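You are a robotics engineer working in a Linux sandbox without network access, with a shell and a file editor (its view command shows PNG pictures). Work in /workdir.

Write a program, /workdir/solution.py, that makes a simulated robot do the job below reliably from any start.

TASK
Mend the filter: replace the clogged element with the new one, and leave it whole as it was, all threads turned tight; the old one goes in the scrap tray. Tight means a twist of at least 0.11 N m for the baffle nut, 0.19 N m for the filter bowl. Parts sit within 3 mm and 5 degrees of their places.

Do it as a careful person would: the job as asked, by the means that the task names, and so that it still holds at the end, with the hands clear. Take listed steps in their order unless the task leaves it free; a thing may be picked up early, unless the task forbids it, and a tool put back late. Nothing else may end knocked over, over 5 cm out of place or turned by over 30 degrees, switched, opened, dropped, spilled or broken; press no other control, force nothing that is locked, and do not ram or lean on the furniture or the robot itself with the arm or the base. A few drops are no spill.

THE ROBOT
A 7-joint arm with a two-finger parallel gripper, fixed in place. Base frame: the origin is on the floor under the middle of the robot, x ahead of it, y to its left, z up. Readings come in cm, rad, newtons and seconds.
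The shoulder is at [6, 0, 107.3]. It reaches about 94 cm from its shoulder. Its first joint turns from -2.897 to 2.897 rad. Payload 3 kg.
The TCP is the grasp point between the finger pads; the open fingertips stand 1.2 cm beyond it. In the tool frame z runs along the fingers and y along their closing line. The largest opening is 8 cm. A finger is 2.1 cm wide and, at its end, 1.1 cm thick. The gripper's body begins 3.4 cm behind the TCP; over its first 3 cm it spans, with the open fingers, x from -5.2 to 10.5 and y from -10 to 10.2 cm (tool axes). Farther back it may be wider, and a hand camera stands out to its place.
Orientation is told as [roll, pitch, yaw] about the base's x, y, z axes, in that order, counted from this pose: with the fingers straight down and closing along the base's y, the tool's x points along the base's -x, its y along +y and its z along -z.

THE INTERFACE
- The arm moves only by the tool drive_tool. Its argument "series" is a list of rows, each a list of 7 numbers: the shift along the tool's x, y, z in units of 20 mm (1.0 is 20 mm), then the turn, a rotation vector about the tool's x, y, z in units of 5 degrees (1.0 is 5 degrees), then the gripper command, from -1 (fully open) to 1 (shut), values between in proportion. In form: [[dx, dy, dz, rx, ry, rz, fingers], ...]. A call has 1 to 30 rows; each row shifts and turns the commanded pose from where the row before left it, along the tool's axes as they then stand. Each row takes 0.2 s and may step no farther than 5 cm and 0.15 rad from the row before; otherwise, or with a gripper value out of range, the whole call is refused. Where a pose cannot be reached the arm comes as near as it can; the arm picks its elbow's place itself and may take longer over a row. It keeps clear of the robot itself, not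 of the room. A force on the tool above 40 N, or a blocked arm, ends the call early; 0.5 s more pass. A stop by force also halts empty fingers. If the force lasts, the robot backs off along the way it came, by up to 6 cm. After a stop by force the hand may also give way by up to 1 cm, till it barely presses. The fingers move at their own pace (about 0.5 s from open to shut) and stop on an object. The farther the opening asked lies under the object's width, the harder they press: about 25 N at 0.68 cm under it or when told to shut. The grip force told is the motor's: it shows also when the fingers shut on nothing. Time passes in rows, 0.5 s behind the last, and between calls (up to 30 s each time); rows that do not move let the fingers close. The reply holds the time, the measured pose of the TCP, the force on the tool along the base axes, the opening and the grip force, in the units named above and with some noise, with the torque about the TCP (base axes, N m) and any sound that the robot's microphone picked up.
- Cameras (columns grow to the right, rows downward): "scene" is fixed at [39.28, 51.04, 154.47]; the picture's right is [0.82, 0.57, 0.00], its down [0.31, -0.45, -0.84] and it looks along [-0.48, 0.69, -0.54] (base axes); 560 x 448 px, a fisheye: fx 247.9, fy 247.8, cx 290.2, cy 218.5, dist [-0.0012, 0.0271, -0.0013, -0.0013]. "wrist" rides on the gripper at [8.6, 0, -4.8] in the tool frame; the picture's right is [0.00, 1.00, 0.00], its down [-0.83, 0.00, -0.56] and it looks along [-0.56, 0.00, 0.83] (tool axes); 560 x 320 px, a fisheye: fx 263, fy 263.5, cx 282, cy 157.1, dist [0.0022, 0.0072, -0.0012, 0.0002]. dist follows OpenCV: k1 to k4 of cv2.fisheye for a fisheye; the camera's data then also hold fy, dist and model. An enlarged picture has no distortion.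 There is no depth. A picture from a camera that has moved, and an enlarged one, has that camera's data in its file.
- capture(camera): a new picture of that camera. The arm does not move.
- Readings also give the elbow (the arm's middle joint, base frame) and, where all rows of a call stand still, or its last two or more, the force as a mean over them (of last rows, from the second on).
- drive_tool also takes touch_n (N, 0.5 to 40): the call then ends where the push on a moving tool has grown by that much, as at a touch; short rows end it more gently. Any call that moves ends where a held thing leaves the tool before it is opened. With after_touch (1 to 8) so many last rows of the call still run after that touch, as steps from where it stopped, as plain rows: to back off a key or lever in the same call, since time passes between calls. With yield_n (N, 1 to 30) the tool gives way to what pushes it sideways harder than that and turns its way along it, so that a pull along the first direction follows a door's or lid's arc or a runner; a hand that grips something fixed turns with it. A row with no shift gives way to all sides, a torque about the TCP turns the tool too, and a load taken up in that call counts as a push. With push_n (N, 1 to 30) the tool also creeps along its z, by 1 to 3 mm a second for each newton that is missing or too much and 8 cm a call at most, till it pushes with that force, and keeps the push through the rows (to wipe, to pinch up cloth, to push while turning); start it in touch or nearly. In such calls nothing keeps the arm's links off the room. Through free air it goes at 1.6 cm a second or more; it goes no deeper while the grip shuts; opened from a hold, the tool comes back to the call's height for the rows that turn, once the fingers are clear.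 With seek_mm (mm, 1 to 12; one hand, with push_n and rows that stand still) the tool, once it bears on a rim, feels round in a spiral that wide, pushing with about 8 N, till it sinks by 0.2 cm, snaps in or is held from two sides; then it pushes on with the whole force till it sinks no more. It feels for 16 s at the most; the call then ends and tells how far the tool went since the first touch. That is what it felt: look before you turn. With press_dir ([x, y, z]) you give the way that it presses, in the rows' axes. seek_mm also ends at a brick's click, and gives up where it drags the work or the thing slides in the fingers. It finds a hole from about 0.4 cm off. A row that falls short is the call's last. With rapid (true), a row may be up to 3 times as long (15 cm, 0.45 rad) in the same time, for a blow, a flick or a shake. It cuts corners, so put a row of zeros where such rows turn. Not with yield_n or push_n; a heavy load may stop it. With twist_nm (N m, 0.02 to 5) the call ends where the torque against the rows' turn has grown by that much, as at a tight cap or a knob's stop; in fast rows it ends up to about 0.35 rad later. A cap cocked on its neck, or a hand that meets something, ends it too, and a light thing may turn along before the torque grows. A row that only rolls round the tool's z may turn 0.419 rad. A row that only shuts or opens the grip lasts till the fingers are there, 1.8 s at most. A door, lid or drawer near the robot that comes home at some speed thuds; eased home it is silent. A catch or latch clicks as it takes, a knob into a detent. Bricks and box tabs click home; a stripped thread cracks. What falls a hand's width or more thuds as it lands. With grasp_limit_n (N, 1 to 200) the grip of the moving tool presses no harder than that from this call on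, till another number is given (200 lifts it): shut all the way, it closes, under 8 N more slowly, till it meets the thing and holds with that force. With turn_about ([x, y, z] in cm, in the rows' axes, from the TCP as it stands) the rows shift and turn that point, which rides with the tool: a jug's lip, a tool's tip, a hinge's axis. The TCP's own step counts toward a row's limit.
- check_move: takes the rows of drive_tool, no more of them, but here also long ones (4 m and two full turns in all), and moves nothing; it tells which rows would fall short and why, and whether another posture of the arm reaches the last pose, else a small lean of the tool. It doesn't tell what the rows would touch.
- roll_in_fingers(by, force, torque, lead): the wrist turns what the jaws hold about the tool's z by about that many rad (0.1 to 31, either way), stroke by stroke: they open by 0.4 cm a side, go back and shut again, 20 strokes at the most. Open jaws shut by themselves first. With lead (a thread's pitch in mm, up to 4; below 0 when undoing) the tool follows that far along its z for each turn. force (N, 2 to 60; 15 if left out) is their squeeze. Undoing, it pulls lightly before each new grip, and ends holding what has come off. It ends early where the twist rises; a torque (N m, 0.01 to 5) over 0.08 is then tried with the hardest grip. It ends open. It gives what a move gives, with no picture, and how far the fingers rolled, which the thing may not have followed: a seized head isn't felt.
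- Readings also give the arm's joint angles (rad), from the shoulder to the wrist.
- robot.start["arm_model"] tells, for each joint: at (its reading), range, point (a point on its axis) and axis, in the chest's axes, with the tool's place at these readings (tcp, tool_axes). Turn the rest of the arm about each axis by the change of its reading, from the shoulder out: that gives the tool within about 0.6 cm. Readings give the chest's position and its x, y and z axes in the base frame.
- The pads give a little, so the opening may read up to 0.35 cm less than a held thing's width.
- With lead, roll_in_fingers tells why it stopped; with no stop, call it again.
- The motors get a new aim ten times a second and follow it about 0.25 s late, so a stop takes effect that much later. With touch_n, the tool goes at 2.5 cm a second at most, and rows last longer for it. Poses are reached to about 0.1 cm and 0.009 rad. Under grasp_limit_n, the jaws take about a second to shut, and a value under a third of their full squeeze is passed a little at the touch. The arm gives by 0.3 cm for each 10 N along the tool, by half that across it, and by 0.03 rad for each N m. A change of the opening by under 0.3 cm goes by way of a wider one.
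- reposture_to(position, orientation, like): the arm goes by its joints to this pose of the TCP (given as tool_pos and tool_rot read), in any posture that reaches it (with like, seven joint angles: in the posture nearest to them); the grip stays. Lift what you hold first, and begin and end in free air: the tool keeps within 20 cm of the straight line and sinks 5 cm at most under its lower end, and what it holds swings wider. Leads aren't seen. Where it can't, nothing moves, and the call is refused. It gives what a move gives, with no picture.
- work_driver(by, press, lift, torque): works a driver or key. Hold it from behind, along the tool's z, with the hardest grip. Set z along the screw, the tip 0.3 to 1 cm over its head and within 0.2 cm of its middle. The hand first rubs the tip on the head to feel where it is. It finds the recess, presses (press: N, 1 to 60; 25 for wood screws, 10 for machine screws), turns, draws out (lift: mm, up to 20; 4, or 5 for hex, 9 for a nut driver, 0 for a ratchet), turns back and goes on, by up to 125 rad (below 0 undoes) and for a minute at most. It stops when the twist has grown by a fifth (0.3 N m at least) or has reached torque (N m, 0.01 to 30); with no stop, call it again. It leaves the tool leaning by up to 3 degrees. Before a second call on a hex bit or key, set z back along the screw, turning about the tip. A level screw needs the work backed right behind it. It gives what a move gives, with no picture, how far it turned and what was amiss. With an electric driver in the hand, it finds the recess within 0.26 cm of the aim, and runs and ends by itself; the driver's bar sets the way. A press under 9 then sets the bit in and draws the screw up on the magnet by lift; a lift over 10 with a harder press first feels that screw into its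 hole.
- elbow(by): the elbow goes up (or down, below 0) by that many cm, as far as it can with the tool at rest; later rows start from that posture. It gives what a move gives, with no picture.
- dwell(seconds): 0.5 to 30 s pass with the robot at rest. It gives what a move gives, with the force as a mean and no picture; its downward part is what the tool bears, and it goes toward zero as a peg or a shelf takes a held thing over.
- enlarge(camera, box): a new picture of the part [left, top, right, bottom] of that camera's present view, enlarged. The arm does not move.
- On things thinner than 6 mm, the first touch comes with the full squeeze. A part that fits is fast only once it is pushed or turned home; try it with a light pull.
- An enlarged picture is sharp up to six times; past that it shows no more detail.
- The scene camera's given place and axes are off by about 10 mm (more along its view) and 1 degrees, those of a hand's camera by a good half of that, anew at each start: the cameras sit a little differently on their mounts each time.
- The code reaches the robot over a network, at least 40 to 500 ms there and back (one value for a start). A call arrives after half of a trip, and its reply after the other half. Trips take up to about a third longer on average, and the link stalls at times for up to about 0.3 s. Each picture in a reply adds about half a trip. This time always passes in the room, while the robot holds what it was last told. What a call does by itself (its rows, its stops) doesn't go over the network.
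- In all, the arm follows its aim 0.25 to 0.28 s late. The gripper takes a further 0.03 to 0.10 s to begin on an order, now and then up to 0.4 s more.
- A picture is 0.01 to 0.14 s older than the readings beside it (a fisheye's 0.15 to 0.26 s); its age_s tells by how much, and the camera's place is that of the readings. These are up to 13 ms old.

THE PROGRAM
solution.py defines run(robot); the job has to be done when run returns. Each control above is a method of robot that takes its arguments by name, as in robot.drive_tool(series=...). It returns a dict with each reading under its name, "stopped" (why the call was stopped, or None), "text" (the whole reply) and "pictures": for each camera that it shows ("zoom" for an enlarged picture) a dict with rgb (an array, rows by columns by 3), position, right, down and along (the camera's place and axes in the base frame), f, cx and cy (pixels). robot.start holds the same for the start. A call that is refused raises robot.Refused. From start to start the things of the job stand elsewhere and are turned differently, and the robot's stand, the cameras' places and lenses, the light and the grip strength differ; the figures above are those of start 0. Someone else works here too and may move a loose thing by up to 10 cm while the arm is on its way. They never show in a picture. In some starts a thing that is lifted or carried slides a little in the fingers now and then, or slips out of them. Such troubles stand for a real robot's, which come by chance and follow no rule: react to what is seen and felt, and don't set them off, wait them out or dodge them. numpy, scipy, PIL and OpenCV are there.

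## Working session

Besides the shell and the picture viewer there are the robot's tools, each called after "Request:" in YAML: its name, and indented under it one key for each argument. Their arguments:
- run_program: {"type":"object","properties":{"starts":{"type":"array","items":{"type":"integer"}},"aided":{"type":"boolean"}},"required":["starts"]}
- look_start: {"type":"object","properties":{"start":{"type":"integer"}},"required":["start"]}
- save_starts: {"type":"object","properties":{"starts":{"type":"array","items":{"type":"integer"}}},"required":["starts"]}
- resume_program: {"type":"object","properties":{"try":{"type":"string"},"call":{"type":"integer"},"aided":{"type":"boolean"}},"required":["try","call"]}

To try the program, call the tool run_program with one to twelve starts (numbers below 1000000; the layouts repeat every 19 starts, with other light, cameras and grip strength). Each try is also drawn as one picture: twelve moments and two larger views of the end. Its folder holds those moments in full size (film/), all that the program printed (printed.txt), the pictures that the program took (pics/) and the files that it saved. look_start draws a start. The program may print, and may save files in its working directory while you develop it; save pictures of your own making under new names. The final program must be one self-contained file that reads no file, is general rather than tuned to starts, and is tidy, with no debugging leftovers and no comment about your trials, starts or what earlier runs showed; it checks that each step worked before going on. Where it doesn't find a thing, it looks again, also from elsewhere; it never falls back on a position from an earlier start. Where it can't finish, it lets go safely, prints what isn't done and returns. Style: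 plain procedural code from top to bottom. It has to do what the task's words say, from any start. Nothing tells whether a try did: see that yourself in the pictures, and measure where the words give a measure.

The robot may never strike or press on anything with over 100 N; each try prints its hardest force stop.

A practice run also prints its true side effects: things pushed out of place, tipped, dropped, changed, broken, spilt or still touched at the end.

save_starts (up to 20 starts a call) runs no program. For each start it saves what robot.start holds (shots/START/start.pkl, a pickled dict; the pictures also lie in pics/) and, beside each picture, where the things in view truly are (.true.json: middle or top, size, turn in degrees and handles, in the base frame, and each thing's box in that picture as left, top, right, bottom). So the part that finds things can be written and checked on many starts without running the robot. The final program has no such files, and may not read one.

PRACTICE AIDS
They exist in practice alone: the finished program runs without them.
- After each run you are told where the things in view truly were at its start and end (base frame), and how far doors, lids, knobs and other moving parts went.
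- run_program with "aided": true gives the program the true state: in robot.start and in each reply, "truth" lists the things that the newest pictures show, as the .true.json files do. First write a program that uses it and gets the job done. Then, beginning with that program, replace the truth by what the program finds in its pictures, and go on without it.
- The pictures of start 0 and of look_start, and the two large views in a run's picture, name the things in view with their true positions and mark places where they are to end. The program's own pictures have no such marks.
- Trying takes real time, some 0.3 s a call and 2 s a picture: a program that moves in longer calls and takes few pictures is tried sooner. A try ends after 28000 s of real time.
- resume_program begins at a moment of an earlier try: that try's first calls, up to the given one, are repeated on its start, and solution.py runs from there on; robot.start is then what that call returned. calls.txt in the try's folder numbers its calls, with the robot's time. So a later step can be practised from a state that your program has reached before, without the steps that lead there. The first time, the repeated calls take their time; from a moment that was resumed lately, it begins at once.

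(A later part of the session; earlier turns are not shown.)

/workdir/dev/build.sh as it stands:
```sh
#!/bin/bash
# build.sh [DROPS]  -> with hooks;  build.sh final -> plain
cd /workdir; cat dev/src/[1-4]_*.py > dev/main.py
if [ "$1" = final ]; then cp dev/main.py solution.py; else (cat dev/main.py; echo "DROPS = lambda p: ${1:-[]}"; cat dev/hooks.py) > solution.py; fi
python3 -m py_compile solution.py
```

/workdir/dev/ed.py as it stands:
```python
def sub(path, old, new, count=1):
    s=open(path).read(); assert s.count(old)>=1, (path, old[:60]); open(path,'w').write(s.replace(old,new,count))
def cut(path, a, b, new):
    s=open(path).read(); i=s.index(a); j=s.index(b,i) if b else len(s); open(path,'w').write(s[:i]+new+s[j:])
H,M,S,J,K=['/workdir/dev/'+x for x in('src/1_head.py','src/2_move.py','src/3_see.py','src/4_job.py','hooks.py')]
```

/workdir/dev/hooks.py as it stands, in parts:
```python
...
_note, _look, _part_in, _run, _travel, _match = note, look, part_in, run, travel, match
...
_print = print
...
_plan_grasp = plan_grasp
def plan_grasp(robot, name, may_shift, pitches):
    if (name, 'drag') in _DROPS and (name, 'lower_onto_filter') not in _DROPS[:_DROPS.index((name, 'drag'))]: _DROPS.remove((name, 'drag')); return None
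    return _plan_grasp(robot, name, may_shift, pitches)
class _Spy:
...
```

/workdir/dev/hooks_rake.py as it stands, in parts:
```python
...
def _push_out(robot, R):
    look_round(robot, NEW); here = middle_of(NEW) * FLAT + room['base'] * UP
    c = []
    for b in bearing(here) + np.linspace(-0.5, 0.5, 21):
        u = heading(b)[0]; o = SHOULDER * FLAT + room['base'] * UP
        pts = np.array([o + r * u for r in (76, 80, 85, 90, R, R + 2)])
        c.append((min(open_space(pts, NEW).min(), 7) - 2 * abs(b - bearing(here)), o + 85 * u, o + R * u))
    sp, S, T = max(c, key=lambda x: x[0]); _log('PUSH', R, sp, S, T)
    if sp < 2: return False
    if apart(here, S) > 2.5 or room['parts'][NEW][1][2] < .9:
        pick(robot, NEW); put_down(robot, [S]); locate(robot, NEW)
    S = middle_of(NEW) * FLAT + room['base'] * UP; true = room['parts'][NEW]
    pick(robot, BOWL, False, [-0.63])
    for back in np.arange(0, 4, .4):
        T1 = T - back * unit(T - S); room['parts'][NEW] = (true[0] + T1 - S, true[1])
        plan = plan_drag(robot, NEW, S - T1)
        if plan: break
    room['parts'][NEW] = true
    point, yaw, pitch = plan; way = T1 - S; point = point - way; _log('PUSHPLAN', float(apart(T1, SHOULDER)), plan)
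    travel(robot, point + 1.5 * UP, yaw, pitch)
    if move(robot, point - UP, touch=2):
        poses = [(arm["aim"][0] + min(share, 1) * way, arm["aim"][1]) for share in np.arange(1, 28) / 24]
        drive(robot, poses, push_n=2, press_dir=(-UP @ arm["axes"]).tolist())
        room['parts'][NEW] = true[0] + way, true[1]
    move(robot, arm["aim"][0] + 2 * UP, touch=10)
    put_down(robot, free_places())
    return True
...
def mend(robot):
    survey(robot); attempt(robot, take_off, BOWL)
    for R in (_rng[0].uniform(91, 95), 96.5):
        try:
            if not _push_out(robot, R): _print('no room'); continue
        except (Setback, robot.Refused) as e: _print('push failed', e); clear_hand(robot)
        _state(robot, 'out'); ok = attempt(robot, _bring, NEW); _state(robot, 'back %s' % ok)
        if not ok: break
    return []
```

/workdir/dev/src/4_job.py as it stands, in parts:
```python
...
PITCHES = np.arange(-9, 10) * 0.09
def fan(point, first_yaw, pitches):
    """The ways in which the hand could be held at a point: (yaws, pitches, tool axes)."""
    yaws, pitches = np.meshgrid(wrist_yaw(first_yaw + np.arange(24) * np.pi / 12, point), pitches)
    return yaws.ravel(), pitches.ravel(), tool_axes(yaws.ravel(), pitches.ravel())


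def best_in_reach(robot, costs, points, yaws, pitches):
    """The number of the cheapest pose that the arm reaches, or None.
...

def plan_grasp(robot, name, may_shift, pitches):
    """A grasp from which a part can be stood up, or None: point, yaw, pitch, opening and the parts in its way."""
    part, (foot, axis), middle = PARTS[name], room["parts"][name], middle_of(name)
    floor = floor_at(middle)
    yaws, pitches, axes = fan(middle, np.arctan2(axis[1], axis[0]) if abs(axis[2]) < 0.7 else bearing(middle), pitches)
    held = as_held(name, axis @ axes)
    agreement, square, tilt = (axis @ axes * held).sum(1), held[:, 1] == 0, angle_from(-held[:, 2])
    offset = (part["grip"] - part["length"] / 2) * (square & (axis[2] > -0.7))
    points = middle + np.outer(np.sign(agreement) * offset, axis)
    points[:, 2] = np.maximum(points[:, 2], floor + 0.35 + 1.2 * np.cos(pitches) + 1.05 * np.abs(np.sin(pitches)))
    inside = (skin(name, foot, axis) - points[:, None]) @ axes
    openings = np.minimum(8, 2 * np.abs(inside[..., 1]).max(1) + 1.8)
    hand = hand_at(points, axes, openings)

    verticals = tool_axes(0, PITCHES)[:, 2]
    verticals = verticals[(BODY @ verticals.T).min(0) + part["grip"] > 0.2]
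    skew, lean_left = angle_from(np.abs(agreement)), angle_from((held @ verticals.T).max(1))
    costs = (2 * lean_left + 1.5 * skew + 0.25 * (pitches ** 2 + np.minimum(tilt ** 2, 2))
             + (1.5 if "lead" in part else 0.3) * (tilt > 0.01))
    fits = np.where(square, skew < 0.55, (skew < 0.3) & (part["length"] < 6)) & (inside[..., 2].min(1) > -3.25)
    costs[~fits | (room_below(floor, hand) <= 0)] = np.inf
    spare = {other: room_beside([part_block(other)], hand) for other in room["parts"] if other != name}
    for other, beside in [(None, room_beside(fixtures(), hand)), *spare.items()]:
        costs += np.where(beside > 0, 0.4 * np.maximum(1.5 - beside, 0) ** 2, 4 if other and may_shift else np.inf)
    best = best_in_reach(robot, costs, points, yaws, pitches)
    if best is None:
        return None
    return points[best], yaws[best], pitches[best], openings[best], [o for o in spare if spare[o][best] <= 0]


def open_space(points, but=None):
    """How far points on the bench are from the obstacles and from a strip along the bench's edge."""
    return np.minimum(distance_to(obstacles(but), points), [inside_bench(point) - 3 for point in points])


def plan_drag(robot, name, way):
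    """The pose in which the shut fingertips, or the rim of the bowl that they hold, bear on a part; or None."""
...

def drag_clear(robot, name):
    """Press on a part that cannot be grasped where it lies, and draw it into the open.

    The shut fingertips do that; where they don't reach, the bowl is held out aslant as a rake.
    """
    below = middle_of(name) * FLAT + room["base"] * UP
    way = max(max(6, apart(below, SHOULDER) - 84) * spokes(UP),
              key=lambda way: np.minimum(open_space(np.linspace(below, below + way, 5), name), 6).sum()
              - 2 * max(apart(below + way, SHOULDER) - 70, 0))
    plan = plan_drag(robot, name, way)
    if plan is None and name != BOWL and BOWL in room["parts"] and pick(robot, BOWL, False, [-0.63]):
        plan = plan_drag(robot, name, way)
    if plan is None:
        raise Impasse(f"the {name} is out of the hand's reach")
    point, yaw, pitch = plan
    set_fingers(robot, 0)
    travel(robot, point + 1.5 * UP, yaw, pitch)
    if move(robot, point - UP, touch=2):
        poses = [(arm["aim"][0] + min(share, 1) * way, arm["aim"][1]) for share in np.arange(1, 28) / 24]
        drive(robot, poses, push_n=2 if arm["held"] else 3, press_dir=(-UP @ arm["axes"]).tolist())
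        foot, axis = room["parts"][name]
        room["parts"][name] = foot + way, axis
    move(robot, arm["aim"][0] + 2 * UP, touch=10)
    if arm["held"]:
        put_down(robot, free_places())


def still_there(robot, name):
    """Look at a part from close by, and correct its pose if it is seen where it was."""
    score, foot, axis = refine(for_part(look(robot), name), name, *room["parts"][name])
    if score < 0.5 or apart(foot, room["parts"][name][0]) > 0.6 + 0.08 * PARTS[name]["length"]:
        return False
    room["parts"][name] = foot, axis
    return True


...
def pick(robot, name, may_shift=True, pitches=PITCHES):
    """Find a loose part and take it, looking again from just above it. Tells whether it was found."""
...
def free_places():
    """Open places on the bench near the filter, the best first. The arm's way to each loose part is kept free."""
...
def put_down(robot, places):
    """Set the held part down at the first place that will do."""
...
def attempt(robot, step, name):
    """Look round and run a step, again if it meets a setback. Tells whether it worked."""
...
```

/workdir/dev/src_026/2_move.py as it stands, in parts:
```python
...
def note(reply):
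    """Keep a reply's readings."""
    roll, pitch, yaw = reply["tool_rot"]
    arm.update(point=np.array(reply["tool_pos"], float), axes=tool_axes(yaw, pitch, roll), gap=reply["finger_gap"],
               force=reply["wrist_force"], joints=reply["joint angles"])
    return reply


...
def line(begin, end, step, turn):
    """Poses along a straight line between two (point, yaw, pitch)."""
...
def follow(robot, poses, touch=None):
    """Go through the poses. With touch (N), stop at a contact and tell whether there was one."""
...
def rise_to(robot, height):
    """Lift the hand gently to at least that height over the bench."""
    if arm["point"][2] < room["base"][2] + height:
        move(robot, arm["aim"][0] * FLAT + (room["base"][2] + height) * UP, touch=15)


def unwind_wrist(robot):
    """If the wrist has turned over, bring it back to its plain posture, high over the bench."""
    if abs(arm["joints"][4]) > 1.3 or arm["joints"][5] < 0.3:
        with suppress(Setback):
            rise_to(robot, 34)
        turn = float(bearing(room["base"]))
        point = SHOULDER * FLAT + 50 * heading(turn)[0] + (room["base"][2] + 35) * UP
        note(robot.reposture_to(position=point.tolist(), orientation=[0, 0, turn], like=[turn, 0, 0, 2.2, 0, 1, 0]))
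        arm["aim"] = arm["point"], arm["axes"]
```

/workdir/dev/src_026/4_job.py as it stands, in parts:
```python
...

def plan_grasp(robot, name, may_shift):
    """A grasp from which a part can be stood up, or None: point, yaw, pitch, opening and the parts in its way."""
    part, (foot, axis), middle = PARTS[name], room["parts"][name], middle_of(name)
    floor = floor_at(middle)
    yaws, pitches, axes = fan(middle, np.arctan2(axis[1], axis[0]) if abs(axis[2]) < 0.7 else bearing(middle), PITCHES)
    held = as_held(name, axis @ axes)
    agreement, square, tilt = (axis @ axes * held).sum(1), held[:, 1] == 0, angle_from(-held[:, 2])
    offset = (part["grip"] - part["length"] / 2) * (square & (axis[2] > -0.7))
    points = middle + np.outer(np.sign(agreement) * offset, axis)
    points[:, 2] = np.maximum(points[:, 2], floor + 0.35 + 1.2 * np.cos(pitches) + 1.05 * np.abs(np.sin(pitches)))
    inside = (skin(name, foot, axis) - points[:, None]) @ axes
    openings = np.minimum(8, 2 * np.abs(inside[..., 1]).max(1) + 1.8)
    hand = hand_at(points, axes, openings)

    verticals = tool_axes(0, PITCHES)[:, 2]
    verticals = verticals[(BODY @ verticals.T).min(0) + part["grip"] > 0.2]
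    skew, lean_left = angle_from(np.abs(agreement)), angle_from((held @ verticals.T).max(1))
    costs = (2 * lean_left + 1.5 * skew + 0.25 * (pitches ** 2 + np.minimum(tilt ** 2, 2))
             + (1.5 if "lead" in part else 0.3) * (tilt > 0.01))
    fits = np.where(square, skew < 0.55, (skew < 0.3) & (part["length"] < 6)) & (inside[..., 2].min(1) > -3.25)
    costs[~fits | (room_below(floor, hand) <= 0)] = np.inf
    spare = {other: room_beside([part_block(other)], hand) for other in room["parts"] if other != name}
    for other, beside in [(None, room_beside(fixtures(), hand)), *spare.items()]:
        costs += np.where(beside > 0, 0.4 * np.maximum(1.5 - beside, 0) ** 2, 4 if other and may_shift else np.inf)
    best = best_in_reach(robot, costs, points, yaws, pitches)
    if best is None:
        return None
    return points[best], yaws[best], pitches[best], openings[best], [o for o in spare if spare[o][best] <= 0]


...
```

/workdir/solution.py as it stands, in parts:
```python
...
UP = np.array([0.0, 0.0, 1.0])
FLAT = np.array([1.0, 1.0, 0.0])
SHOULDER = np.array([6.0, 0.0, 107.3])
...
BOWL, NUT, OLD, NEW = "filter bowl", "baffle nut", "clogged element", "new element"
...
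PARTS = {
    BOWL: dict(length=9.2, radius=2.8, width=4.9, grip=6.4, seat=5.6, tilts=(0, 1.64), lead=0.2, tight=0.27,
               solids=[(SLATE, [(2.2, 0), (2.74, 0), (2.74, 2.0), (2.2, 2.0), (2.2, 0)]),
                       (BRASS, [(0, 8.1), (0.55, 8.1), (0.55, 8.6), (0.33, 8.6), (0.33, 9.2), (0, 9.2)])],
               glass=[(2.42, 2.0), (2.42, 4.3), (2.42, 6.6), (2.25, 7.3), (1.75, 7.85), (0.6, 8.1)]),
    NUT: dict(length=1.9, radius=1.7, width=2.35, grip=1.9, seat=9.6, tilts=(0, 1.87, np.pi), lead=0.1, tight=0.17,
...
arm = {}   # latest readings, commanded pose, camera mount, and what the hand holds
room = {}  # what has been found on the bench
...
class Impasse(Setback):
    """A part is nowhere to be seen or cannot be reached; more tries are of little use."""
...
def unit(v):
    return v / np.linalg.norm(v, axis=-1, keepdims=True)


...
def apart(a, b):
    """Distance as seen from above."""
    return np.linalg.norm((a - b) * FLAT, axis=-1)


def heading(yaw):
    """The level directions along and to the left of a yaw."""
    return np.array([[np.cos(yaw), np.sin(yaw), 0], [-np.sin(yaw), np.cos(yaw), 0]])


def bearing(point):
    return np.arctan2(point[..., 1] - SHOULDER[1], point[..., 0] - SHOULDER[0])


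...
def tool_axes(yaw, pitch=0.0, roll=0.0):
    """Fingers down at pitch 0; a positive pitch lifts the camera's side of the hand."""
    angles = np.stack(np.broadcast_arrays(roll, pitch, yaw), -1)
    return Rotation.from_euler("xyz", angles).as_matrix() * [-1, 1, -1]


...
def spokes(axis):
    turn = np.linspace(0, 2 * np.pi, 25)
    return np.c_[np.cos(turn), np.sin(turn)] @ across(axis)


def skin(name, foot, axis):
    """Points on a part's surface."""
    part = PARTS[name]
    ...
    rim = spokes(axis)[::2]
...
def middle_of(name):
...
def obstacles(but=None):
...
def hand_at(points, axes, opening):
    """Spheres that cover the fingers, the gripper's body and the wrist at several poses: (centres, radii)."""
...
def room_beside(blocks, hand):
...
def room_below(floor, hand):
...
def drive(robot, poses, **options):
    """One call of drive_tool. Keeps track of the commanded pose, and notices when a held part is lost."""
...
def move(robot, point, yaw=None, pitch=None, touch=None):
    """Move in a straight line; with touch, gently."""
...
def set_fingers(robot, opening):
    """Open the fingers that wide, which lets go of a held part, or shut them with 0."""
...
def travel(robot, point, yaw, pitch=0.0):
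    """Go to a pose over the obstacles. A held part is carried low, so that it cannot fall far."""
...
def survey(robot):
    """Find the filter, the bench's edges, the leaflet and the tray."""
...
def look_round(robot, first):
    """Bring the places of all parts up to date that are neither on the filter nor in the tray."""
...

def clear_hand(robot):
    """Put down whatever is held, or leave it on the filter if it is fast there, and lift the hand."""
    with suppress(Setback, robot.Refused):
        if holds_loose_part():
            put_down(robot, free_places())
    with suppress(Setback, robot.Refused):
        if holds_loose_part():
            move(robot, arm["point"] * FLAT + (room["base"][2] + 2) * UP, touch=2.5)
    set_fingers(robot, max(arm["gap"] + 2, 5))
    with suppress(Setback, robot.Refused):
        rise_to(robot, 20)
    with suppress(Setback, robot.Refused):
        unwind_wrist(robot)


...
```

```bash
cd /workdir; awk '/= plan_drag/{f=1} f{print; n++} n>28{exit}' runs/029_start16/log.txt | cut -c1-260; grep -n "stroke" runs/029_start35/calls.txt | head -3; tail -5 runs/029_start35/calls.txt | cut -c1-300
```

```text
  = plan_drag (array([30.51, 79.31, 81.79]), np.float64(3.576978432715796), np.float64(0.8099999999999999))
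   . 217.00 look<true<stroke p [41.53 45.77 81.85] r [ 0.   -0.63  1.7 ] F [ 0.4 -0.1  0.2] Mz 0.01 g 4.83 39.10 q [ 0.79  0.48  0.11  2.17  1.48  0.39 -2.2 ]   | off [0.84 0.   1.55] est [0.9  0.   1.51] tilt 0 yaw 21.00
   . 218.60 follow<follow<move p [41.51 45.76 82.8 ] r [ 0.   -0.63  1.7 ] F [ 0.1  0.5 -1.1] Mz 0.00 g 4.83 38.70 q [ 0.79  0.46  0.11  2.18  1.46  0.4  -2.17]   | off [ 0.86 -0.02  1.6 ] est [0.9  0.   1.51] tilt 0 yaw 21.00
   . 223.60 follow<follow<travel p [30.5  79.41 83.76] r [-0.    0.81 -2.71] F [ 1.3 -0.4 -1.3] Mz 0.02 g 4.83 38.70 q [ 1.64  1.12 -0.48  1.19 -0.56  0.52 -1.61]   | off [0.86 0.04 1.58] est [0.9  0.   1.51] tilt 83 yaw 117.00
   . 224.50 follow<follow<move p [30.49 79.43 83.35] r [-0.    0.81 -2.72] F [ 0.1  0.2 -0.9] Mz 0.02 g 4.83 38.80 q [ 1.64  1.13 -0.48  1.19 -0.56  0.52 -1.61]   | off [0.74 0.02 1.58] est [0.9  0.   1.51] tilt 83 yaw 116.00
   . 226.60 follow<follow<move p [30.46 79.44 81.71] r [-0.01  0.81 -2.72] F [ 0.5  0.2 -0.1] Mz 0.00 g 4.83 38.60 q [ 1.64  1.17 -0.48  1.16 -0.56  0.51 -1.59] STOP stopped in row 8: the force on the tool changed by as much as was asked; the commanded pos  | 
   . 231.60 stroke<mend<run p [32.19 83.88 81.77] r [-0.01  0.81 -2.72] F [-0.5 -1.2  1.4] Mz -0.04 g 4.83 39.20 q [ 1.46  1.51 -0.4   0.47 -0.44  0.79 -1.8 ]   | off [ 0.81 -0.02  1.54] est [0.9  0.   1.51] tilt 83 yaw 116.00
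   . 235.60 follow<follow<move p [32.12 83.95 86.67] r [-0.    0.81 -2.72] F [-0.1 -0.1 -0.9] Mz -0.03 g 4.83 39.20 q [ 1.5   1.31 -0.38  0.73 -0.48  0.74 -1.79]   | off [ 0.86 -0.03  1.59] est [0.9  0.   1.51] tilt 83 yaw 116.00
   . 236.30 look<true<stroke p [32.15 83.94 86.63] r [-0.    0.81 -2.72] F [ 1.  -0.4 -1.2] Mz -0.02 g 4.83 38.50 q [ 1.5   1.31 -0.38  0.73 -0.48  0.74 -1.79]   | off [ 0.8  -0.05  1.62] est [0.9  0.   1.51] tilt 83 yaw 116.00
   . 237.20 look<true<stroke p [32.14 83.94 86.64] r [-0.    0.81 -2.72] F [0.8 0.4 0.3] Mz 0.00 g 4.83 39.30 q [ 1.5   1.31 -0.38  0.73 -0.48  0.74 -1.79]   | off [ 0.8  -0.04  1.63] est [0.9  0.   1.51] tilt 83 yaw 116.00
   . 238.40 follow<follow<travel p [32.23 84.2  84.16] r [-0.    0.81 -2.71] F [ 0.2  0.6 -1.3] Mz -0.01 g 4.83 38.50 q [ 1.47  1.42 -0.37  0.58 -0.46  0.77 -1.8 ]   | off [0.85 0.03 1.56] est [0.9  0.   1.51] tilt 83 yaw 117.00
   . 239.80 follow<follow<move p [32.19 84.21 83.25] r [-0.    0.81 -2.71] F [-0.2 -1.2 -0.7] Mz 0.05 g 4.83 38.50 q [ 1.48  1.5  -0.46  0.47 -0.34  0.79 -1.84]   | off [0.82 0.01 1.51] est [0.9  0.   1.51] tilt 83 yaw 117.00
   . 240.60 follow<follow<move p [32.2  84.21 83.25] r [-0.    0.81 -2.71] F [ 0.5  0.1 -0.3] Mz -0.01 g 4.83 39.00 q [ 1.48  1.5  -0.46  0.47 -0.35  0.79 -1.84]   | off [0.81 0.01 1.51] est [0.9  0.   1.51] tilt 83 yaw 117.00
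   . 244.60 follow<follow<move p [32.2  84.2  88.18] r [-0.    0.81 -2.71] F [-0.6 -0.2 -1. ] Mz 0.02 g 4.83 39.10 q [ 1.53  1.3  -0.45  0.74 -0.39  0.73 -1.84]   | off [0.79 0.   1.53] est [0.9  0.   1.51] tilt 83 yaw 117.00
   . 245.30 look<true<stroke p [32.21 84.21 88.21] r [-0.    0.81 -2.71] F [-0.3 -0.2 -0.2] Mz 0.02 g 4.83 39.00 q [ 1.53  1.3  -0.45  0.74 -0.39  0.73 -1.84]   | off [0.76 0.01 1.54] est [0.9  0.   1.51] tilt 83 yaw 117.00
   . 246.20 look<true<stroke p [32.21 84.21 88.2 ] r [-0.    0.81 -2.71] F [-0.7  0.8 -0.2] Mz -0.01 g 4.83 39.00 q [ 1.53  1.3  -0.45  0.74 -0.39  0.73 -1.84]   | off [0.77 0.01 1.53] est [0.9  0.   1.51] tilt 83 yaw 117.00
   . 247.60 follow<follow<travel p [32.33 84.45 85.71] r [ 0.    0.81 -2.71] F [-0.3 -0.4  0.1] Mz 0.02 g 4.83 38.80 q [ 1.48  1.47 -0.45  0.46 -0.34  0.83 -1.87]   | off [ 0.83 -0.03  1.61] est [0.9  0.   1.51] tilt 82 yaw 116.00
   . 249.30 follow<follow<move p [32.24 84.37 84.33] r [ 0.    0.81 -2.7 ] F [ 0.8  0.4 -0.2] Mz 0.02 g 4.83 38.80 q [ 1.5   1.51 -0.58  0.46 -0.19  0.81 -1.89]   | off [0.81 0.   1.61] est [0.9  0.   1.51] tilt 82 yaw 117.00
   . 253.30 follow<follow<move p [32.22 84.42 89.24] r [ 0.    0.81 -2.7 ] F [0.6 0.1 0.2] Mz 0.00 g 4.83 39.10 q [ 1.58  1.32 -0.57  0.72 -0.23  0.74 -1.9 ]   | off [0.79 0.05 1.62] est [0.9  0.   1.51] tilt 82 yaw 117.00
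   . 254.30 look<true<stroke p [32.24 84.42 89.24] r [ 0.    0.81 -2.7 ] F [ 0.3 -0.4 -0.2] Mz 0.02 g 4.83 38.90 q [ 1.58  1.32 -0.57  0.72 -0.23  0.74 -1.9 ]   | off [0.78 0.05 1.6 ] est [0.9  0.   1.51] tilt 82 yaw 117.00
   . 255.20 look<true<stroke p [32.24 84.42 89.24] r [ 0.    0.81 -2.7 ] F [-0.6 -0.1  0.3] Mz 0.03 g 4.83 38.80 q [ 1.58  1.32 -0.57  0.72 -0.23  0.74 -1.9 ]   | off [0.78 0.05 1.6 ] est [0.9  0.   1.51] tilt 82 yaw 117.00
   . 256.40 follow<follow<travel p [32.35 84.61 85.94] r [ 0.    0.81 -2.7 ] F [-0.6  0.2 -0.7] Mz 0.02 g 4.83 39.30 q [ 1.51  1.48 -0.57  0.48 -0.2   0.81 -1.9 ]   | off [0.78 0.03 1.6 ] est [0.9  0.   1.51] tilt 82 yaw 117.00
   . 257.80 follow<follow<move p [32.31 84.53 85.02] r [-0.01  0.8  -2.71] F [ 0.5 -0.6 -1. ] Mz -0.01 g 4.83 38.90 q [ 1.5   1.51 -0.57  0.45 -0.19  0.81 -1.9 ]   | off [0.82 0.08 1.6 ] est [0.9  0.   1.51] tilt 82 yaw 117.00
   . 261.80 follow<follow<move p [32.26 84.55 89.86] r [ 0.    0.81 -2.71] F [-0.4  0.3 -0.5] Mz 0.00 g 4.83 39.00 q [ 1.6   1.35 -0.67  0.68 -0.09  0.77 -1.95]   | off [ 0.85 -0.04  1.56] est [0.9  0.   1.51] tilt 82 yaw 117.00
   . 262.50 look<true<stroke p [32.3  84.53 89.95] r [ 0.    0.81 -2.71] F [ 0.  -0.7  0. ] Mz 0.01 g 4.83 38.60 q [ 1.6   1.35 -0.67  0.68 -0.09  0.77 -1.95]   | off [ 0.76 -0.07  1.6 ] est [0.9  0.   1.51] tilt 82 yaw 117.00
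   . 263.40 look<true<stroke p [32.3  84.53 89.94] r [ 0.    0.81 -2.71] F [ 0.8  0.2 -0.5] Mz 0.01 g 4.83 38.50 q [ 1.6   1.35 -0.67  0.68 -0.09  0.77 -1.95]   | off [ 0.83 -0.03  1.66] est [0.9  0.   1.51] tilt 82 yaw 117.00
   . 265.00 follow<follow<travel p [32.12 84.07 83.38] r [-0.    0.81 -2.71] F [ 0.4 -0.5 -0.8] Mz -0.02 g 4.82 38.50 q [ 1.56  1.48 -0.67  0.58 -0.11  0.74 -1.88]   | off [ 0.85 -0.    1.59] est [0.9  0.   1.51] tilt 83 yaw 117.00
   . 267.10 follow<follow<move p [32.04 83.92 81.79] r [ 0.    0.81 -2.71] F [0.4 0.  1.4] Mz 0.01 g 4.82 38.90 q [ 1.54  1.55 -0.67  0.49 -0.1   0.77 -1.87] STOP stopped in row 8: the force on the tool changed by as much as was asked; the commanded pos  | off
   . 273.00 stroke<mend<run p [29.65 77.26 80.54] r [ 0.    0.81 -2.71] F [-0.3  0.  -0.9] Mz -0.04 g 4.82 39.50 q [ 1.85  1.22 -0.74  1.33 -0.19  0.38 -1.75]   | off [ 0.79 -0.03  1.62] est [0.9  0.   1.51] tilt 83 yaw 116.00
223 329.8 s drive_tool
224 332.3 s drive_tool
225 333.7 s drive_tool
226 335.2 s drive_tool
227 336.1 s drive_tool
```

```bash
cd /workdir/dev; cp -r src src_029; cp src_026/4_job.py src/4_job.py; cat > /tmp/e.py <<'EOF'
from ed import *
cut(J, 'def drag_clear(robot, name):', 'def still_there', '''def plan_drag(robot, name, way, behind):
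    """The pose in which the shut fingertips, or the held bowl's rim, come down so far behind a part's middle."""
    below = middle_of(name) * FLAT + room["base"] * UP - behind * unit(way)
    yaws, pitches, axes = fan(below, bearing(below), [-1.1, 1.0, 1.1] if arm["held"] else PITCHES)
    depth, half = (PARTS[BOWL]["grip"], PARTS[BOWL]["radius"]) if arm["held"] else (1.2, 1.05)
    tips = depth * axes[..., 2] - half * np.sign(pitches)[:, None] * axes[..., 0]
    points = below * FLAT + skin(name, *room["parts"][name])[:, 2].max() * UP - tips
    hands = [hand_at(points + share * way, axes, arm["gap"] if arm["held"] else 0.0) for share in (0, 0.5, 1)]
    spare = np.min([(room_beside(obstacles(but=name), hand), room_below(below[2], hand)) for hand in hands], (0, 1))
    costs = axes[..., 2] @ way if arm["held"] else pitches ** 2
    costs += np.where(spare > 0.3, 0.4 * np.maximum(1.5 - spare, 0) ** 2, np.inf)
    best = best_in_reach(robot, costs, points, yaws, pitches)
    return None if best is None else (points[best], yaws[best], pitches[best])


def drag_clear(robot, name):
    """Press on a part that cannot be grasped where it lies, and draw it into the open.

    The shut fingertips do that; where they don't reach, the bowl is held out aslant as a rake.
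    """
    below = middle_of(name) * FLAT + room["base"] * UP
    way = max(max(6, apart(below, SHOULDER) - 84) * spokes(UP),
              key=lambda way: np.minimum(open_space(np.linspace(below, below + way, 5), name), 6).sum()
              - 2 * max(apart(below + way, SHOULDER) - 70, 0))
    plan = plan_drag(robot, name, way, 0)
    if plan is None and name != BOWL and BOWL in room["parts"] and pick(robot, BOWL, may_shift=False):
        plan = plan_drag(robot, name, way, 2.0) or plan_drag(robot, name, way, 0)
    if plan is None:
        raise Impasse(f"the {name} is out of the hand's reach")
    point, yaw, pitch = plan
    set_fingers(robot, 0)
    travel(robot, point + 1.5 * UP, yaw, pitch)
    if move(robot, point - 1.3 * UP, touch=2):
        poses = [(arm["aim"][0] + min(share, 1) * way, arm["aim"][1]) for share in np.arange(1, 28) / 24]
        drive(robot, poses, push_n=2 if arm["held"] else 3, press_dir=(-UP @ arm["axes"]).tolist())
        foot, axis = room["parts"][name]
        room["parts"][name] = foot + way, axis
    move(robot, arm["aim"][0] + 2 * UP, touch=10)
    if arm["held"]:
        put_down(robot, free_places())


''')
sub(K, 'def plan_grasp(robot, name, may_shift, pitches):', 'def plan_grasp(robot, name, may_shift):')
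sub(K, '_plan_grasp(robot, name, may_shift, pitches)', '_plan_grasp(robot, name, may_shift)')
EOF
PYTHONPATH=. python3 /tmp/e.py
cat > hooks_exp.py <<'EOF'

# ---- practice: where must the rim bear?
def mend(robot):
    survey(robot); attempt(robot, take_off, BOWL); look_round(robot, NEW)
    pick(robot, BOWL, False)
    def true():
        _look(robot); t = _D['truth'][NEW]; p = np.array(t['centre']) * FLAT + room['base'] * UP
        ax = UP if t['tilt'] < 10 else heading(np.radians(t['yaw']))[0]
        room['parts'][NEW] = (p, UP) if t['tilt'] < 10 else (p + 1.4 * UP - 2 * ax, ax)
        return p, t['tilt']
    def stroke(beyond, d, push, n=24):
        a, _ = true(); u = heading(bearing(a))[0]
        keep = room['parts'][NEW]
        if d > 0: room['parts'][NEW] = (keep[0] + d * u, keep[1])
        plan = plan_drag(robot, NEW, -abs(d) * u, beyond); room['parts'][NEW] = keep
        if plan is None: _print('%.1f d %.0f: R %.1f no plan' % (beyond, d, apart(a, SHOULDER))); return apart(a, SHOULDER), 0
        p, yaw, pitch = plan
        if d > 0: p = p - d * u
        travel(robot, p + 1.5 * UP, yaw, pitch)
        if move(robot, p - 1.3 * UP, touch=2):
            z = arm['point'][2] - p[2]
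            poses = [(arm["aim"][0] + min(share, 1) * d * u, arm["aim"][1]) for share in np.arange(1, n + 4) / n]
            drive(robot, poses, push_n=push, press_dir=(-UP @ arm["axes"]).tolist())
        else: z = -9
        move(robot, arm["aim"][0] + 5 * UP, touch=10); b, tilt = true()
        _print('%.1f d %.0f: R %.1f -> %.1f side %.1f tilt %s z %.2f turn %.2f pitch %.1f' % (beyond, d, apart(a, SHOULDER), apart(b, SHOULDER), (b - a) @ heading(bearing(a))[1], tilt, z, yaw - bearing(a), pitch))
        return apart(b, SHOULDER), tilt
    a, tilt = true(); R = apart(a, SHOULDER)
    for beyond, goal in ((2.0, 92), (1.6, 93), (1.2, 93), (2.0, 93.5), (0.7, 93), (0.0, 94)):
        if R < 90 and tilt < 10: R, tilt = stroke(0.3, goal - R, 2)
        R, tilt = stroke(beyond, -8, 2)
    put_down(robot, free_places())
    return []
EOF
bash build.sh; cat hooks_exp.py >> ../solution.py; python3 -m py_compile ../solution.py
```

```text
(no output)
```

Request:
run_program:
  starts: [16,35,7]
  aided: true

```text
start 16: the program ran to its end; ended at 454 s after 281 calls; force stops 0; side effects: none; picture: runs/030_start16/film.png
truly, at the start (base frame, cm): new element middle [35.8, 81.9, 76.0], turned -84.0 degrees; baffle nut middle [41.7, 62.9, 84.5], turned -45.0 degrees; filter bowl middle [41.7, 62.9, 84.2], turned -45.0 degrees; clogged element middle [41.7, 62.9, 81.6], turned -45.0 degrees; scrap tray top [61.5, 44.5, 74.5], turned -45.0 degrees
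truly, at the end (base frame, cm): new element middle [30.6, 63.8, 76.0], turned -94.0 degrees; baffle nut middle [41.7, 62.9, 84.5], turned -45.0 degrees; filter bowl middle [42.3, 46.8, 78.6], turned -171.0 degrees; clogged element middle [41.7, 62.9, 81.6], turned -45.0 degrees; scrap tray top [61.5, 44.5, 74.5], turned -45.0 degrees; scrap tray middle [61.5, 44.5, 75.5], turned -45.0 degrees
0.3 d 5: R 87.2 -> 86.6 side 0.0 tilt 0 z -0.10 turn 2.62 pitch 1.1
2.0 d -8: R 86.6 -> 78.0 side -0.4 tilt 0 z -0.66 turn -0.26 pitch -1.1
0.3 d 15: R 78.0 -> 78.5 side -0.4 tilt 0 z 0.20 turn 2.88 pitch 1.1
1.6 d -8: R 78.5 -> 78.6 side -0.1 tilt 0 z 0.29 turn 2.88 pitch 1.1
0.3 d 14: R 78.6 -> 78.0 side 0.1 tilt 0 z -0.44 turn -0.26 pitch -1.1
1.2 d -8: R 78.0 -> 77.7 side -0.0 tilt 0 z 0.29 turn 2.88 pitch 1.1
0.3 d 16: R 77.7 -> 77.3 side -0.4 tilt 0 z 0.32 turn -0.26 pitch -1.1
2.0 d -8: R 77.3 -> 69.7 side -0.4 tilt 0 z -0.22 turn 2.88 pitch 1.1
0.3 d 23: R 69.7 -> 69.7 side 0.0 tilt 0 z -9.00 turn -0.26 pitch -1.1
0.7 d -8: R 69.7 -> 68.6 side 0.1 tilt 0 z -0.19 turn 2.88 pitch 1.1
0.3 d 25: R 68.6 -> 68.6 side 0.0 tilt 0 z -9.00 turn -0.26 pitch -1.1
0.0 d -8: R 68.6 -> 68.4 side -0.1 tilt 0 z -0.59 turn 2.88 pitch 1.1
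The filter is mended.

start 35: the program ran to its end; ended at 377 s after 254 calls; force stops 0; side effects: none; picture: runs/030_start35/film.png
truly, at the start (base frame, cm): new element middle [35.8, 81.9, 76.0], turned -84.0 degrees; baffle nut middle [41.7, 62.9, 84.5], turned -45.0 degrees; filter bowl middle [41.7, 62.9, 84.2], turned -45.0 degrees; clogged element middle [41.7, 62.9, 81.6], turned -45.0 degrees; scrap tray top [61.5, 44.6, 74.5], turned -45.0 degrees
truly, at the end (base frame, cm): new element middle [32.0, 72.3, 76.0], turned -77.0 degrees; baffle nut middle [41.7, 62.9, 84.5], turned -45.0 degrees; filter bowl middle [42.8, 47.5, 78.6], turned -169.0 degrees; clogged element middle [41.7, 62.9, 81.6], turned -45.0 degrees; scrap tray top [61.5, 44.6, 74.5], turned -45.0 degrees; scrap tray middle [61.5, 44.6, 75.5], turned -45.0 degrees
0.3 d 5: R 87.2 -> 86.3 side 0.4 tilt 0 z -0.29 turn 2.62 pitch 1.1
2.0 d -8: R 86.3 -> 78.8 side -0.6 tilt 0 z -0.63 turn 2.88 pitch 1.1
0.3 d 14: R 78.8 -> 78.9 side 0.0 tilt 0 z -0.81 turn 2.88 pitch 1.1
1.6 d -8: R 78.9 -> 78.1 side 0.2 tilt 0 z 0.47 turn -0.26 pitch -1.1
0.3 d 15: R 78.1 -> 78.2 side -0.1 tilt 0 z -0.75 turn 2.88 pitch 1.1
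1.2 d -8: R 78.2 -> 76.8 side 0.3 tilt 0 z -1.07 turn 2.88 pitch 1.1
0.3 d 17: R 76.8 -> 76.8 side 0.0 tilt 0 z -9.00 turn 2.88 pitch 1.1
2.0 d -8: R 76.8 -> 76.8 side 0.0 tilt 0 z -9.00 turn 2.88 pitch 1.1
0.3 d 16: R 76.8 -> 76.8 side 0.0 tilt 0 z -9.00 turn 2.88 pitch 1.1
0.7 d -8: R 76.8 -> 76.8 side 0.0 tilt 0 z -9.00 turn 2.88 pitch 1.1
0.3 d 17: R 76.8 -> 76.8 side 0.0 tilt 0 z -9.00 turn 2.88 pitch 1.1
0.0 d -8: R 76.8 -> 76.8 side 0.0 tilt 0 z -9.00 turn 2.88 pitch 1.1
The filter is mended.

start 7: the program ran to its end; ended at 386 s after 267 calls; force stops 0; side effects: none; picture: runs/030_start7/film.png
truly, at the start (base frame, cm): new element middle [26.3, 81.5, 76.0], turned -25.0 degrees; baffle nut middle [34.6, 55.9, 84.5], turned -45.0 degrees; filter bowl middle [34.6, 55.9, 84.2], turned -45.0 degrees; clogged element middle [34.6, 55.9, 81.6], turned -45.0 degrees; scrap tray top [54.4, 37.5, 74.5], turned -45.0 degrees
truly, at the end (base frame, cm): new element middle [24.9, 78.1, 76.0], turned -28.0 degrees; baffle nut middle [34.6, 55.9, 84.5], turned -45.0 degrees; filter bowl middle [35.1, 40.7, 78.6], turned 21.0 degrees; clogged element middle [34.6, 55.9, 81.6], turned -45.0 degrees; scrap tray top [54.4, 37.5, 74.5], turned -45.0 degrees; scrap tray middle [54.4, 37.5, 75.5], turned -45.0 degrees
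0.3 d 8: R 84.0 -> 83.1 side -0.1 tilt 0 z -0.20 turn -0.00 pitch -1.1
2.0 d -8: R 83.1 -> 76.2 side 0.3 tilt 0 z -0.63 turn 0.00 pitch -1.1
0.3 d 17: R 76.2 -> 76.2 side 0.0 tilt 0 z -9.00 turn 0.00 pitch -1.1
1.6 d -8: R 76.2 -> 75.9 side 0.0 tilt 0 z -1.02 turn 0.00 pitch -1.1
0.3 d 17: R 75.9 -> 75.9 side 0.0 tilt 0 z -9.00 turn 0.00 pitch -1.1
1.2 d -8: R 75.9 -> 75.9 side 0.0 tilt 0 z -9.00 turn 0.00 pitch -1.1
0.3 d 18: R 75.9 -> 75.9 side 0.0 tilt 0 z -9.00 turn 0.00 pitch -1.1
2.0 d -8: R 75.9 -> 75.9 side 0.0 tilt 0 z -9.00 turn 0.00 pitch -1.1
0.3 d 17: R 75.9 -> 81.6 side -0.0 tilt 0 z -0.69 turn 0.00 pitch -1.1
0.7 d -8: R 81.6 -> 80.4 side 0.3 tilt 0 z -0.84 turn -0.00 pitch -1.1
0.3 d 14: R 80.4 -> 80.4 side 0.0 tilt 0 z -9.00 turn 3.14 pitch 1.1
0.0 d -8: R 80.4 -> 80.4 side 0.0 tilt 0 z -9.00 turn 0.00 pitch -1.1
The filter is mended.
```

```bash
cd /workdir/dev; grep -h "stroke" ../runs/030_start35/log.txt | grep -v "look<" | sed 's/.*| off/off/' | head -8; cat > /tmp/e.py <<'EOF'
from ed import *
R='/workdir/dev/hooks_rake.py'
cut(R, "    pick(robot, BOWL, False, [-0.63])", "    put_down(robot, free_places())\n    return True", '''    pick(robot, BOWL, False); u = unit(T - S); yaw, pitch = bearing(T) + 2.95, 1.1
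    ax = tool_axes(yaw, pitch); tip = 6.4 * ax[:, 2] - 2.8 * ax[:, 0]
    a, b = S - 2.6 * u + 1.3 * UP - tip, T - 1.4 * u + 1.3 * UP - tip
    travel(robot, a + 5 * UP, yaw, pitch); move(robot, a, touch=5)
    with suppress(Setback): follow(robot, line((a, yaw, pitch), (b, yaw, pitch), 0.4, 1))
    arm['aim'] = arm['point'], arm['axes']
    room['parts'][NEW] = (arm['point'] + tip + 1.4 * u) * FLAT + room['base'] * UP, UP
    move(robot, arm['aim'][0] - 3 * u, touch=10); move(robot, arm["aim"][0] + 5 * UP, touch=10)
''')
sub(R, "(_rng[0].uniform(91, 95), 96.5)", "(_rng[0].uniform(89, 91.5), _rng[0].uniform(91.5, 93.5), _rng[0].uniform(93.5, 96))")
sub(J, '''def clear_hand(robot):
    """Put down whatever is held, or leave it on the filter if it is fast there, and lift the hand."""''', '''def clear_hand(robot, afresh=False):
    """Put down whatever is held, or leave it on the filter if it is fast there, and lift the hand.

    The arm then takes up its plain posture if its wrist has turned over, or to start afresh.
    """''')
sub(J, '''        unwind_wrist(robot)
''', '''        if afresh or abs(arm["joints"][4]) > 1.3 or arm["joints"][5] < 0.3:
            unwind_arm(robot)
''')
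sub(J, '''            clear_hand(robot)
    return False''', '''            clear_hand(robot, afresh=tries < 8)
    return False''')
cut(M, 'def unwind_wrist(robot):', None, '''def unwind_arm(robot):
    """Bring the arm back to its plain posture, high over the bench."""
    with suppress(Setback):
        rise_to(robot, 34)
    turn = float(bearing(room["base"]))
    point = SHOULDER * FLAT + 50 * heading(turn)[0] + (room["base"][2] + 35) * UP
    note(robot.reposture_to(position=point.tolist(), orientation=[0, 0, turn], like=[turn, 0, 0, 2.2, 0, 1, 0]))
    arm["aim"] = arm["point"], arm["axes"]


''')
EOF
PYTHONPATH=. python3 /tmp/e.py; grep -n "unwind" src/*.py; tail -c 200 src/2_move.py | cat -A | tail -4; tail -c 100 src_026/2_move.py | cat -A | tail -4; bash build.sh; cat hooks_rake.py >> ../solution.py; python3 -m py_compile ../solution.py
```

```text
off [0.07 0.04 1.75] est [0.07 0.   1.73] tilt 64 yaw 154.00
off [ 0.31 -0.05  1.7 ] est [0.07 0.   1.73] tilt 71 yaw 164.00
off [0.26 0.   1.7 ] est [0.07 0.   1.73] tilt 72 yaw 162.00
off [ 0.21 -0.04  1.69] est [0.07 0.   1.73] tilt 56 yaw -6.00
off [ 0.35 -0.01  1.69] est [0.07 0.   1.73] tilt 71 yaw 163.00
off [0.51 0.01 1.67] est [0.07 0.   1.73] tilt 78 yaw 157.00
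src/2_move.py:149:def unwind_arm(robot):
src/4_job.py:446:            unwind_arm(robot)
    note(robot.reposture_to(position=point.tolist(), orientation=[0, 0, turn], like=[turn, 0, 0, 2.2, 0, 1, 0]))$
    arm["aim"] = arm["point"], arm["axes"]$
$
$
on=[0, 0, turn], like=[turn, 0, 0, 2.2, 0, 1, 0]))$
        arm["aim"] = arm["point"], arm["axes"]$
$
$
```

Request:
run_program:
  starts: [16,35,7,26,1,17]
  aided: true

```text
start 16: the program ran to its end; ended at 1026 s after 750 calls; force stops 0; side effects: none; picture: runs/031_start16/film.png
truly, at the start (base frame, cm): new element middle [35.8, 81.9, 76.0], turned -84.0 degrees; baffle nut middle [41.7, 62.9, 84.5], turned -45.0 degrees; filter bowl middle [41.7, 62.9, 84.2], turned -45.0 degrees; clogged element middle [41.7, 62.9, 81.6], turned -45.0 degrees; scrap tray top [61.5, 44.5, 74.5], turned -45.0 degrees
truly, at the end (base frame, cm): new element middle [34.3, 92.1, 76.0], turned -117.0 degrees; baffle nut middle [41.7, 62.9, 84.5], turned -45.0 degrees; filter bowl middle [24.8, 63.1, 78.6], turned -29.0 degrees; clogged element middle [41.7, 62.9, 81.6], turned -45.0 degrees; scrap tray top [61.5, 44.5, 74.5], turned -45.0 degrees
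out R 90.9 tilt 0 bowl tilt 0 t 295
back True R 65.8 tilt 0 bowl tilt 0 t 417
out R 93.0 tilt 0 bowl tilt 0 t 539
back True R 65.9 tilt 0 bowl tilt 0 t 659
out R 95.3 tilt 0 bowl tilt 0 t 782
new element: the new element is out of the hand's reach
back False R 96.3 tilt 0 bowl tilt 0 t 1025
The filter is mended.

start 35: the program ran to its end; ended at 1124 s after 800 calls; force stops 0; side effects: none; picture: runs/031_start35/film.png
truly, at the start (base frame, cm): new element middle [35.8, 81.9, 76.0], turned -84.0 degrees; baffle nut middle [41.7, 62.9, 84.5], turned -45.0 degrees; filter bowl middle [41.7, 62.9, 84.2], turned -45.0 degrees; clogged element middle [41.7, 62.9, 81.6], turned -45.0 degrees; scrap tray top [61.5, 44.6, 74.5], turned -45.0 degrees
truly, at the end (base frame, cm): new element middle [34.9, 91.4, 76.0], turned -170.0 degrees; baffle nut middle [41.7, 62.9, 84.5], turned -45.0 degrees; filter bowl middle [24.8, 63.1, 78.6], turned -15.0 degrees; clogged element middle [41.7, 62.9, 81.6], turned -45.0 degrees; scrap tray top [61.5, 44.6, 74.5], turned -45.0 degrees
out R 89.7 tilt 0 bowl tilt 0 t 280
back True R 65.6 tilt 0 bowl tilt 0 t 384
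out R 93.0 tilt 0 bowl tilt 0 t 512
back True R 65.9 tilt 0 bowl tilt 0 t 638
out R 94.0 tilt 0 bowl tilt 0 t 790
new element: the new element is out of the hand's reach
back False R 95.9 tilt 0 bowl tilt 0 t 1124
The filter is mended.

start 7: the program ran to its end; ended at 1082 s after 752 calls; force stops 0; side effects: none; picture: runs/031_start7/film.png
truly, at the start (base frame, cm): new element middle [26.3, 81.5, 76.0], turned -25.0 degrees; baffle nut middle [34.6, 55.9, 84.5], turned -45.0 degrees; filter bowl middle [34.6, 55.9, 84.2], turned -45.0 degrees; clogged element middle [34.6, 55.9, 81.6], turned -45.0 degrees; scrap tray top [54.4, 37.5, 74.5], turned -45.0 degrees
truly, at the end (base frame, cm): new element middle [21.9, 65.9, 76.0], turned 72.0 degrees; baffle nut middle [34.6, 55.9, 84.5], turned -45.0 degrees; filter bowl middle [34.6, 39.2, 78.6], turned 62.0 degrees; clogged element middle [34.6, 55.9, 81.6], turned -45.0 degrees; scrap tray top [54.4, 37.5, 74.5], turned -45.0 degrees; leaflet middle [55.8, 84.7, 87.3], turned -50.0 degrees
out R 91.3 tilt 0 bowl tilt 0 t 248
new element: the new element slipped out of the fingers
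back True R 67.2 tilt 180 bowl tilt 0 t 496
out R 92.7 tilt 180 bowl tilt 0 t 620
back True R 67.7 tilt 180 bowl tilt 0 t 746
out R 93.7 tilt 180 bowl tilt 0 t 876
back True R 67.8 tilt 180 bowl tilt 0 t 1082
The filter is mended.

start 26: the program ran to its end; ended at 1033 s after 578 calls; force stops 0; side effects: none; picture: runs/031_start26/film.png
truly, at the start (base frame, cm): new element middle [26.3, 81.5, 76.0], turned -25.0 degrees; baffle nut middle [34.6, 55.9, 84.5], turned -45.0 degrees; filter bowl middle [34.6, 55.9, 84.2], turned -45.0 degrees; clogged element middle [34.6, 55.9, 81.6], turned -45.0 degrees; scrap tray top [54.4, 37.5, 74.5], turned -45.0 degrees
truly, at the end (base frame, cm): new element middle [34.5, 39.1, 76.0], turned -44.0 degrees; baffle nut middle [34.6, 55.9, 84.5], turned -48.0 degrees; filter bowl middle [20.3, 64.4, 78.6], turned -32.0 degrees; clogged element middle [34.6, 55.9, 81.6], turned -45.0 degrees; scrap tray top [54.4, 37.5, 74.5], turned -45.0 degrees; scrap tray middle [54.4, 37.5, 75.5], turned -45.0 degrees
filter bowl: the filter bowl slipped out of the fingers
out R 90.9 tilt 0 bowl tilt 0 t 500
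back True R 67.9 tilt 0 bowl tilt 0 t 636
push failed the filter bowl slipped out of the fingers
out R 85.7 tilt 0 bowl tilt 94 t 737
back True R 67.8 tilt 0 bowl tilt 94 t 810
out R 85.6 tilt 0 bowl tilt 0 t 968
back True R 48.4 tilt 0 bowl tilt 0 t 1033
The filter is mended.

start 1: the program ran to its end; ended at 2146 s after 2380 calls; force stops 0; side effects: air scrap was pushed out of place; picture: runs/031_start1/film.png
truly, at the start (base frame, cm): new element middle [82.6, 12.9, 76.0], turned -36.0 degrees; baffle nut middle [69.0, 10.0, 84.5], turned -90.0 degrees; filter bowl middle [69.0, 10.0, 84.2], turned -90.0 degrees; clogged element middle [69.0, 10.0, 81.6], turned -90.0 degrees; scrap tray top [70.0, -17.0, 74.5], turned -90.0 degrees; scrap tray middle [70.0, -17.0, 75.5], turned -90.0 degrees
truly, at the end (base frame, cm): new element middle [100.3, -13.4, 76.0], turned 13.0 degrees; baffle nut middle [69.0, 10.0, 84.5], turned -90.0 degrees; filter bowl middle [67.0, 26.1, 78.6], turned -70.0 degrees; clogged element middle [69.0, 10.0, 81.6], turned -90.0 degrees; scrap tray top [70.4, -11.2, 74.5], turned -97.0 degrees; scrap tray middle [70.4, -11.2, 75.5], turned -97.0 degrees; leaflet middle [99.5, 15.8, 87.3], turned -89.0 degrees
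out R 90.7 tilt 0 bowl tilt 0 t 346
new element: the filter bowl slipped out of the fingers
back True R 66.5 tilt 0 bowl tilt 0 t 682
out R 93.0 tilt 0 bowl tilt 0 t 838
back True R 51.2 tilt 0 bowl tilt 0 t 983
out R 94.6 tilt 0 bowl tilt 0 t 1137
new element: there is no place to put the filter bowl down
new element: the new element is out of the hand's reach
back False R 95.2 tilt 0 bowl tilt 0 t 2146
The filter is mended.

start 17: the program ran to its end; ended at 1229 s after 762 calls; force stops 0; side effects: none; picture: runs/031_start17/film.png
truly, at the start (base frame, cm): new element middle [43.3, 71.3, 76.0], turned 143.0 degrees; baffle nut middle [48.8, 55.9, 84.5], turned -45.0 degrees; filter bowl middle [48.8, 55.9, 84.2], turned -45.0 degrees; clogged element middle [48.8, 55.9, 81.6], turned -45.0 degrees; scrap tray top [68.6, 37.5, 74.5], turned -45.0 degrees
truly, at the end (base frame, cm): new element middle [44.8, 82.0, 76.0], turned 135.0 degrees; baffle nut middle [48.8, 55.9, 84.5], turned -44.0 degrees; filter bowl middle [32.0, 55.7, 78.6], turned -23.0 degrees; clogged element middle [48.8, 55.9, 81.6], turned -45.0 degrees; scrap tray top [68.6, 37.5, 74.5], turned -45.0 degrees; leaflet middle [76.0, 72.9, 87.3], turned -29.0 degrees
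out R 90.7 tilt 0 bowl tilt 0 t 321
new element: a move was stopped (stopped in row 1: the arm was blocked (hand on something outside); the commanded pose is now the measured one)
new element: a move was stopped (stopped in row 1: the arm was blocked; the commanded pose is now the measured one)
new element: a move was stopped (stopped in row 1: the arm was blocked (hand on something outside); the commanded pose is now the measured one)
new element: a move was stopped (stopped in row 1: the arm was blocked; the commanded pose is now the measured one)
new element: a move was stopped (stopped in row 1: the arm was blocked (hand on something outside); the commanded pose is now the measured one)
new element: a move was stopped (stopped in row 1: the arm was blocked; the commanded pose is now the measured one)
back False R 90.7 tilt 0 bowl tilt 0 t 1228
The filter is mended.
```

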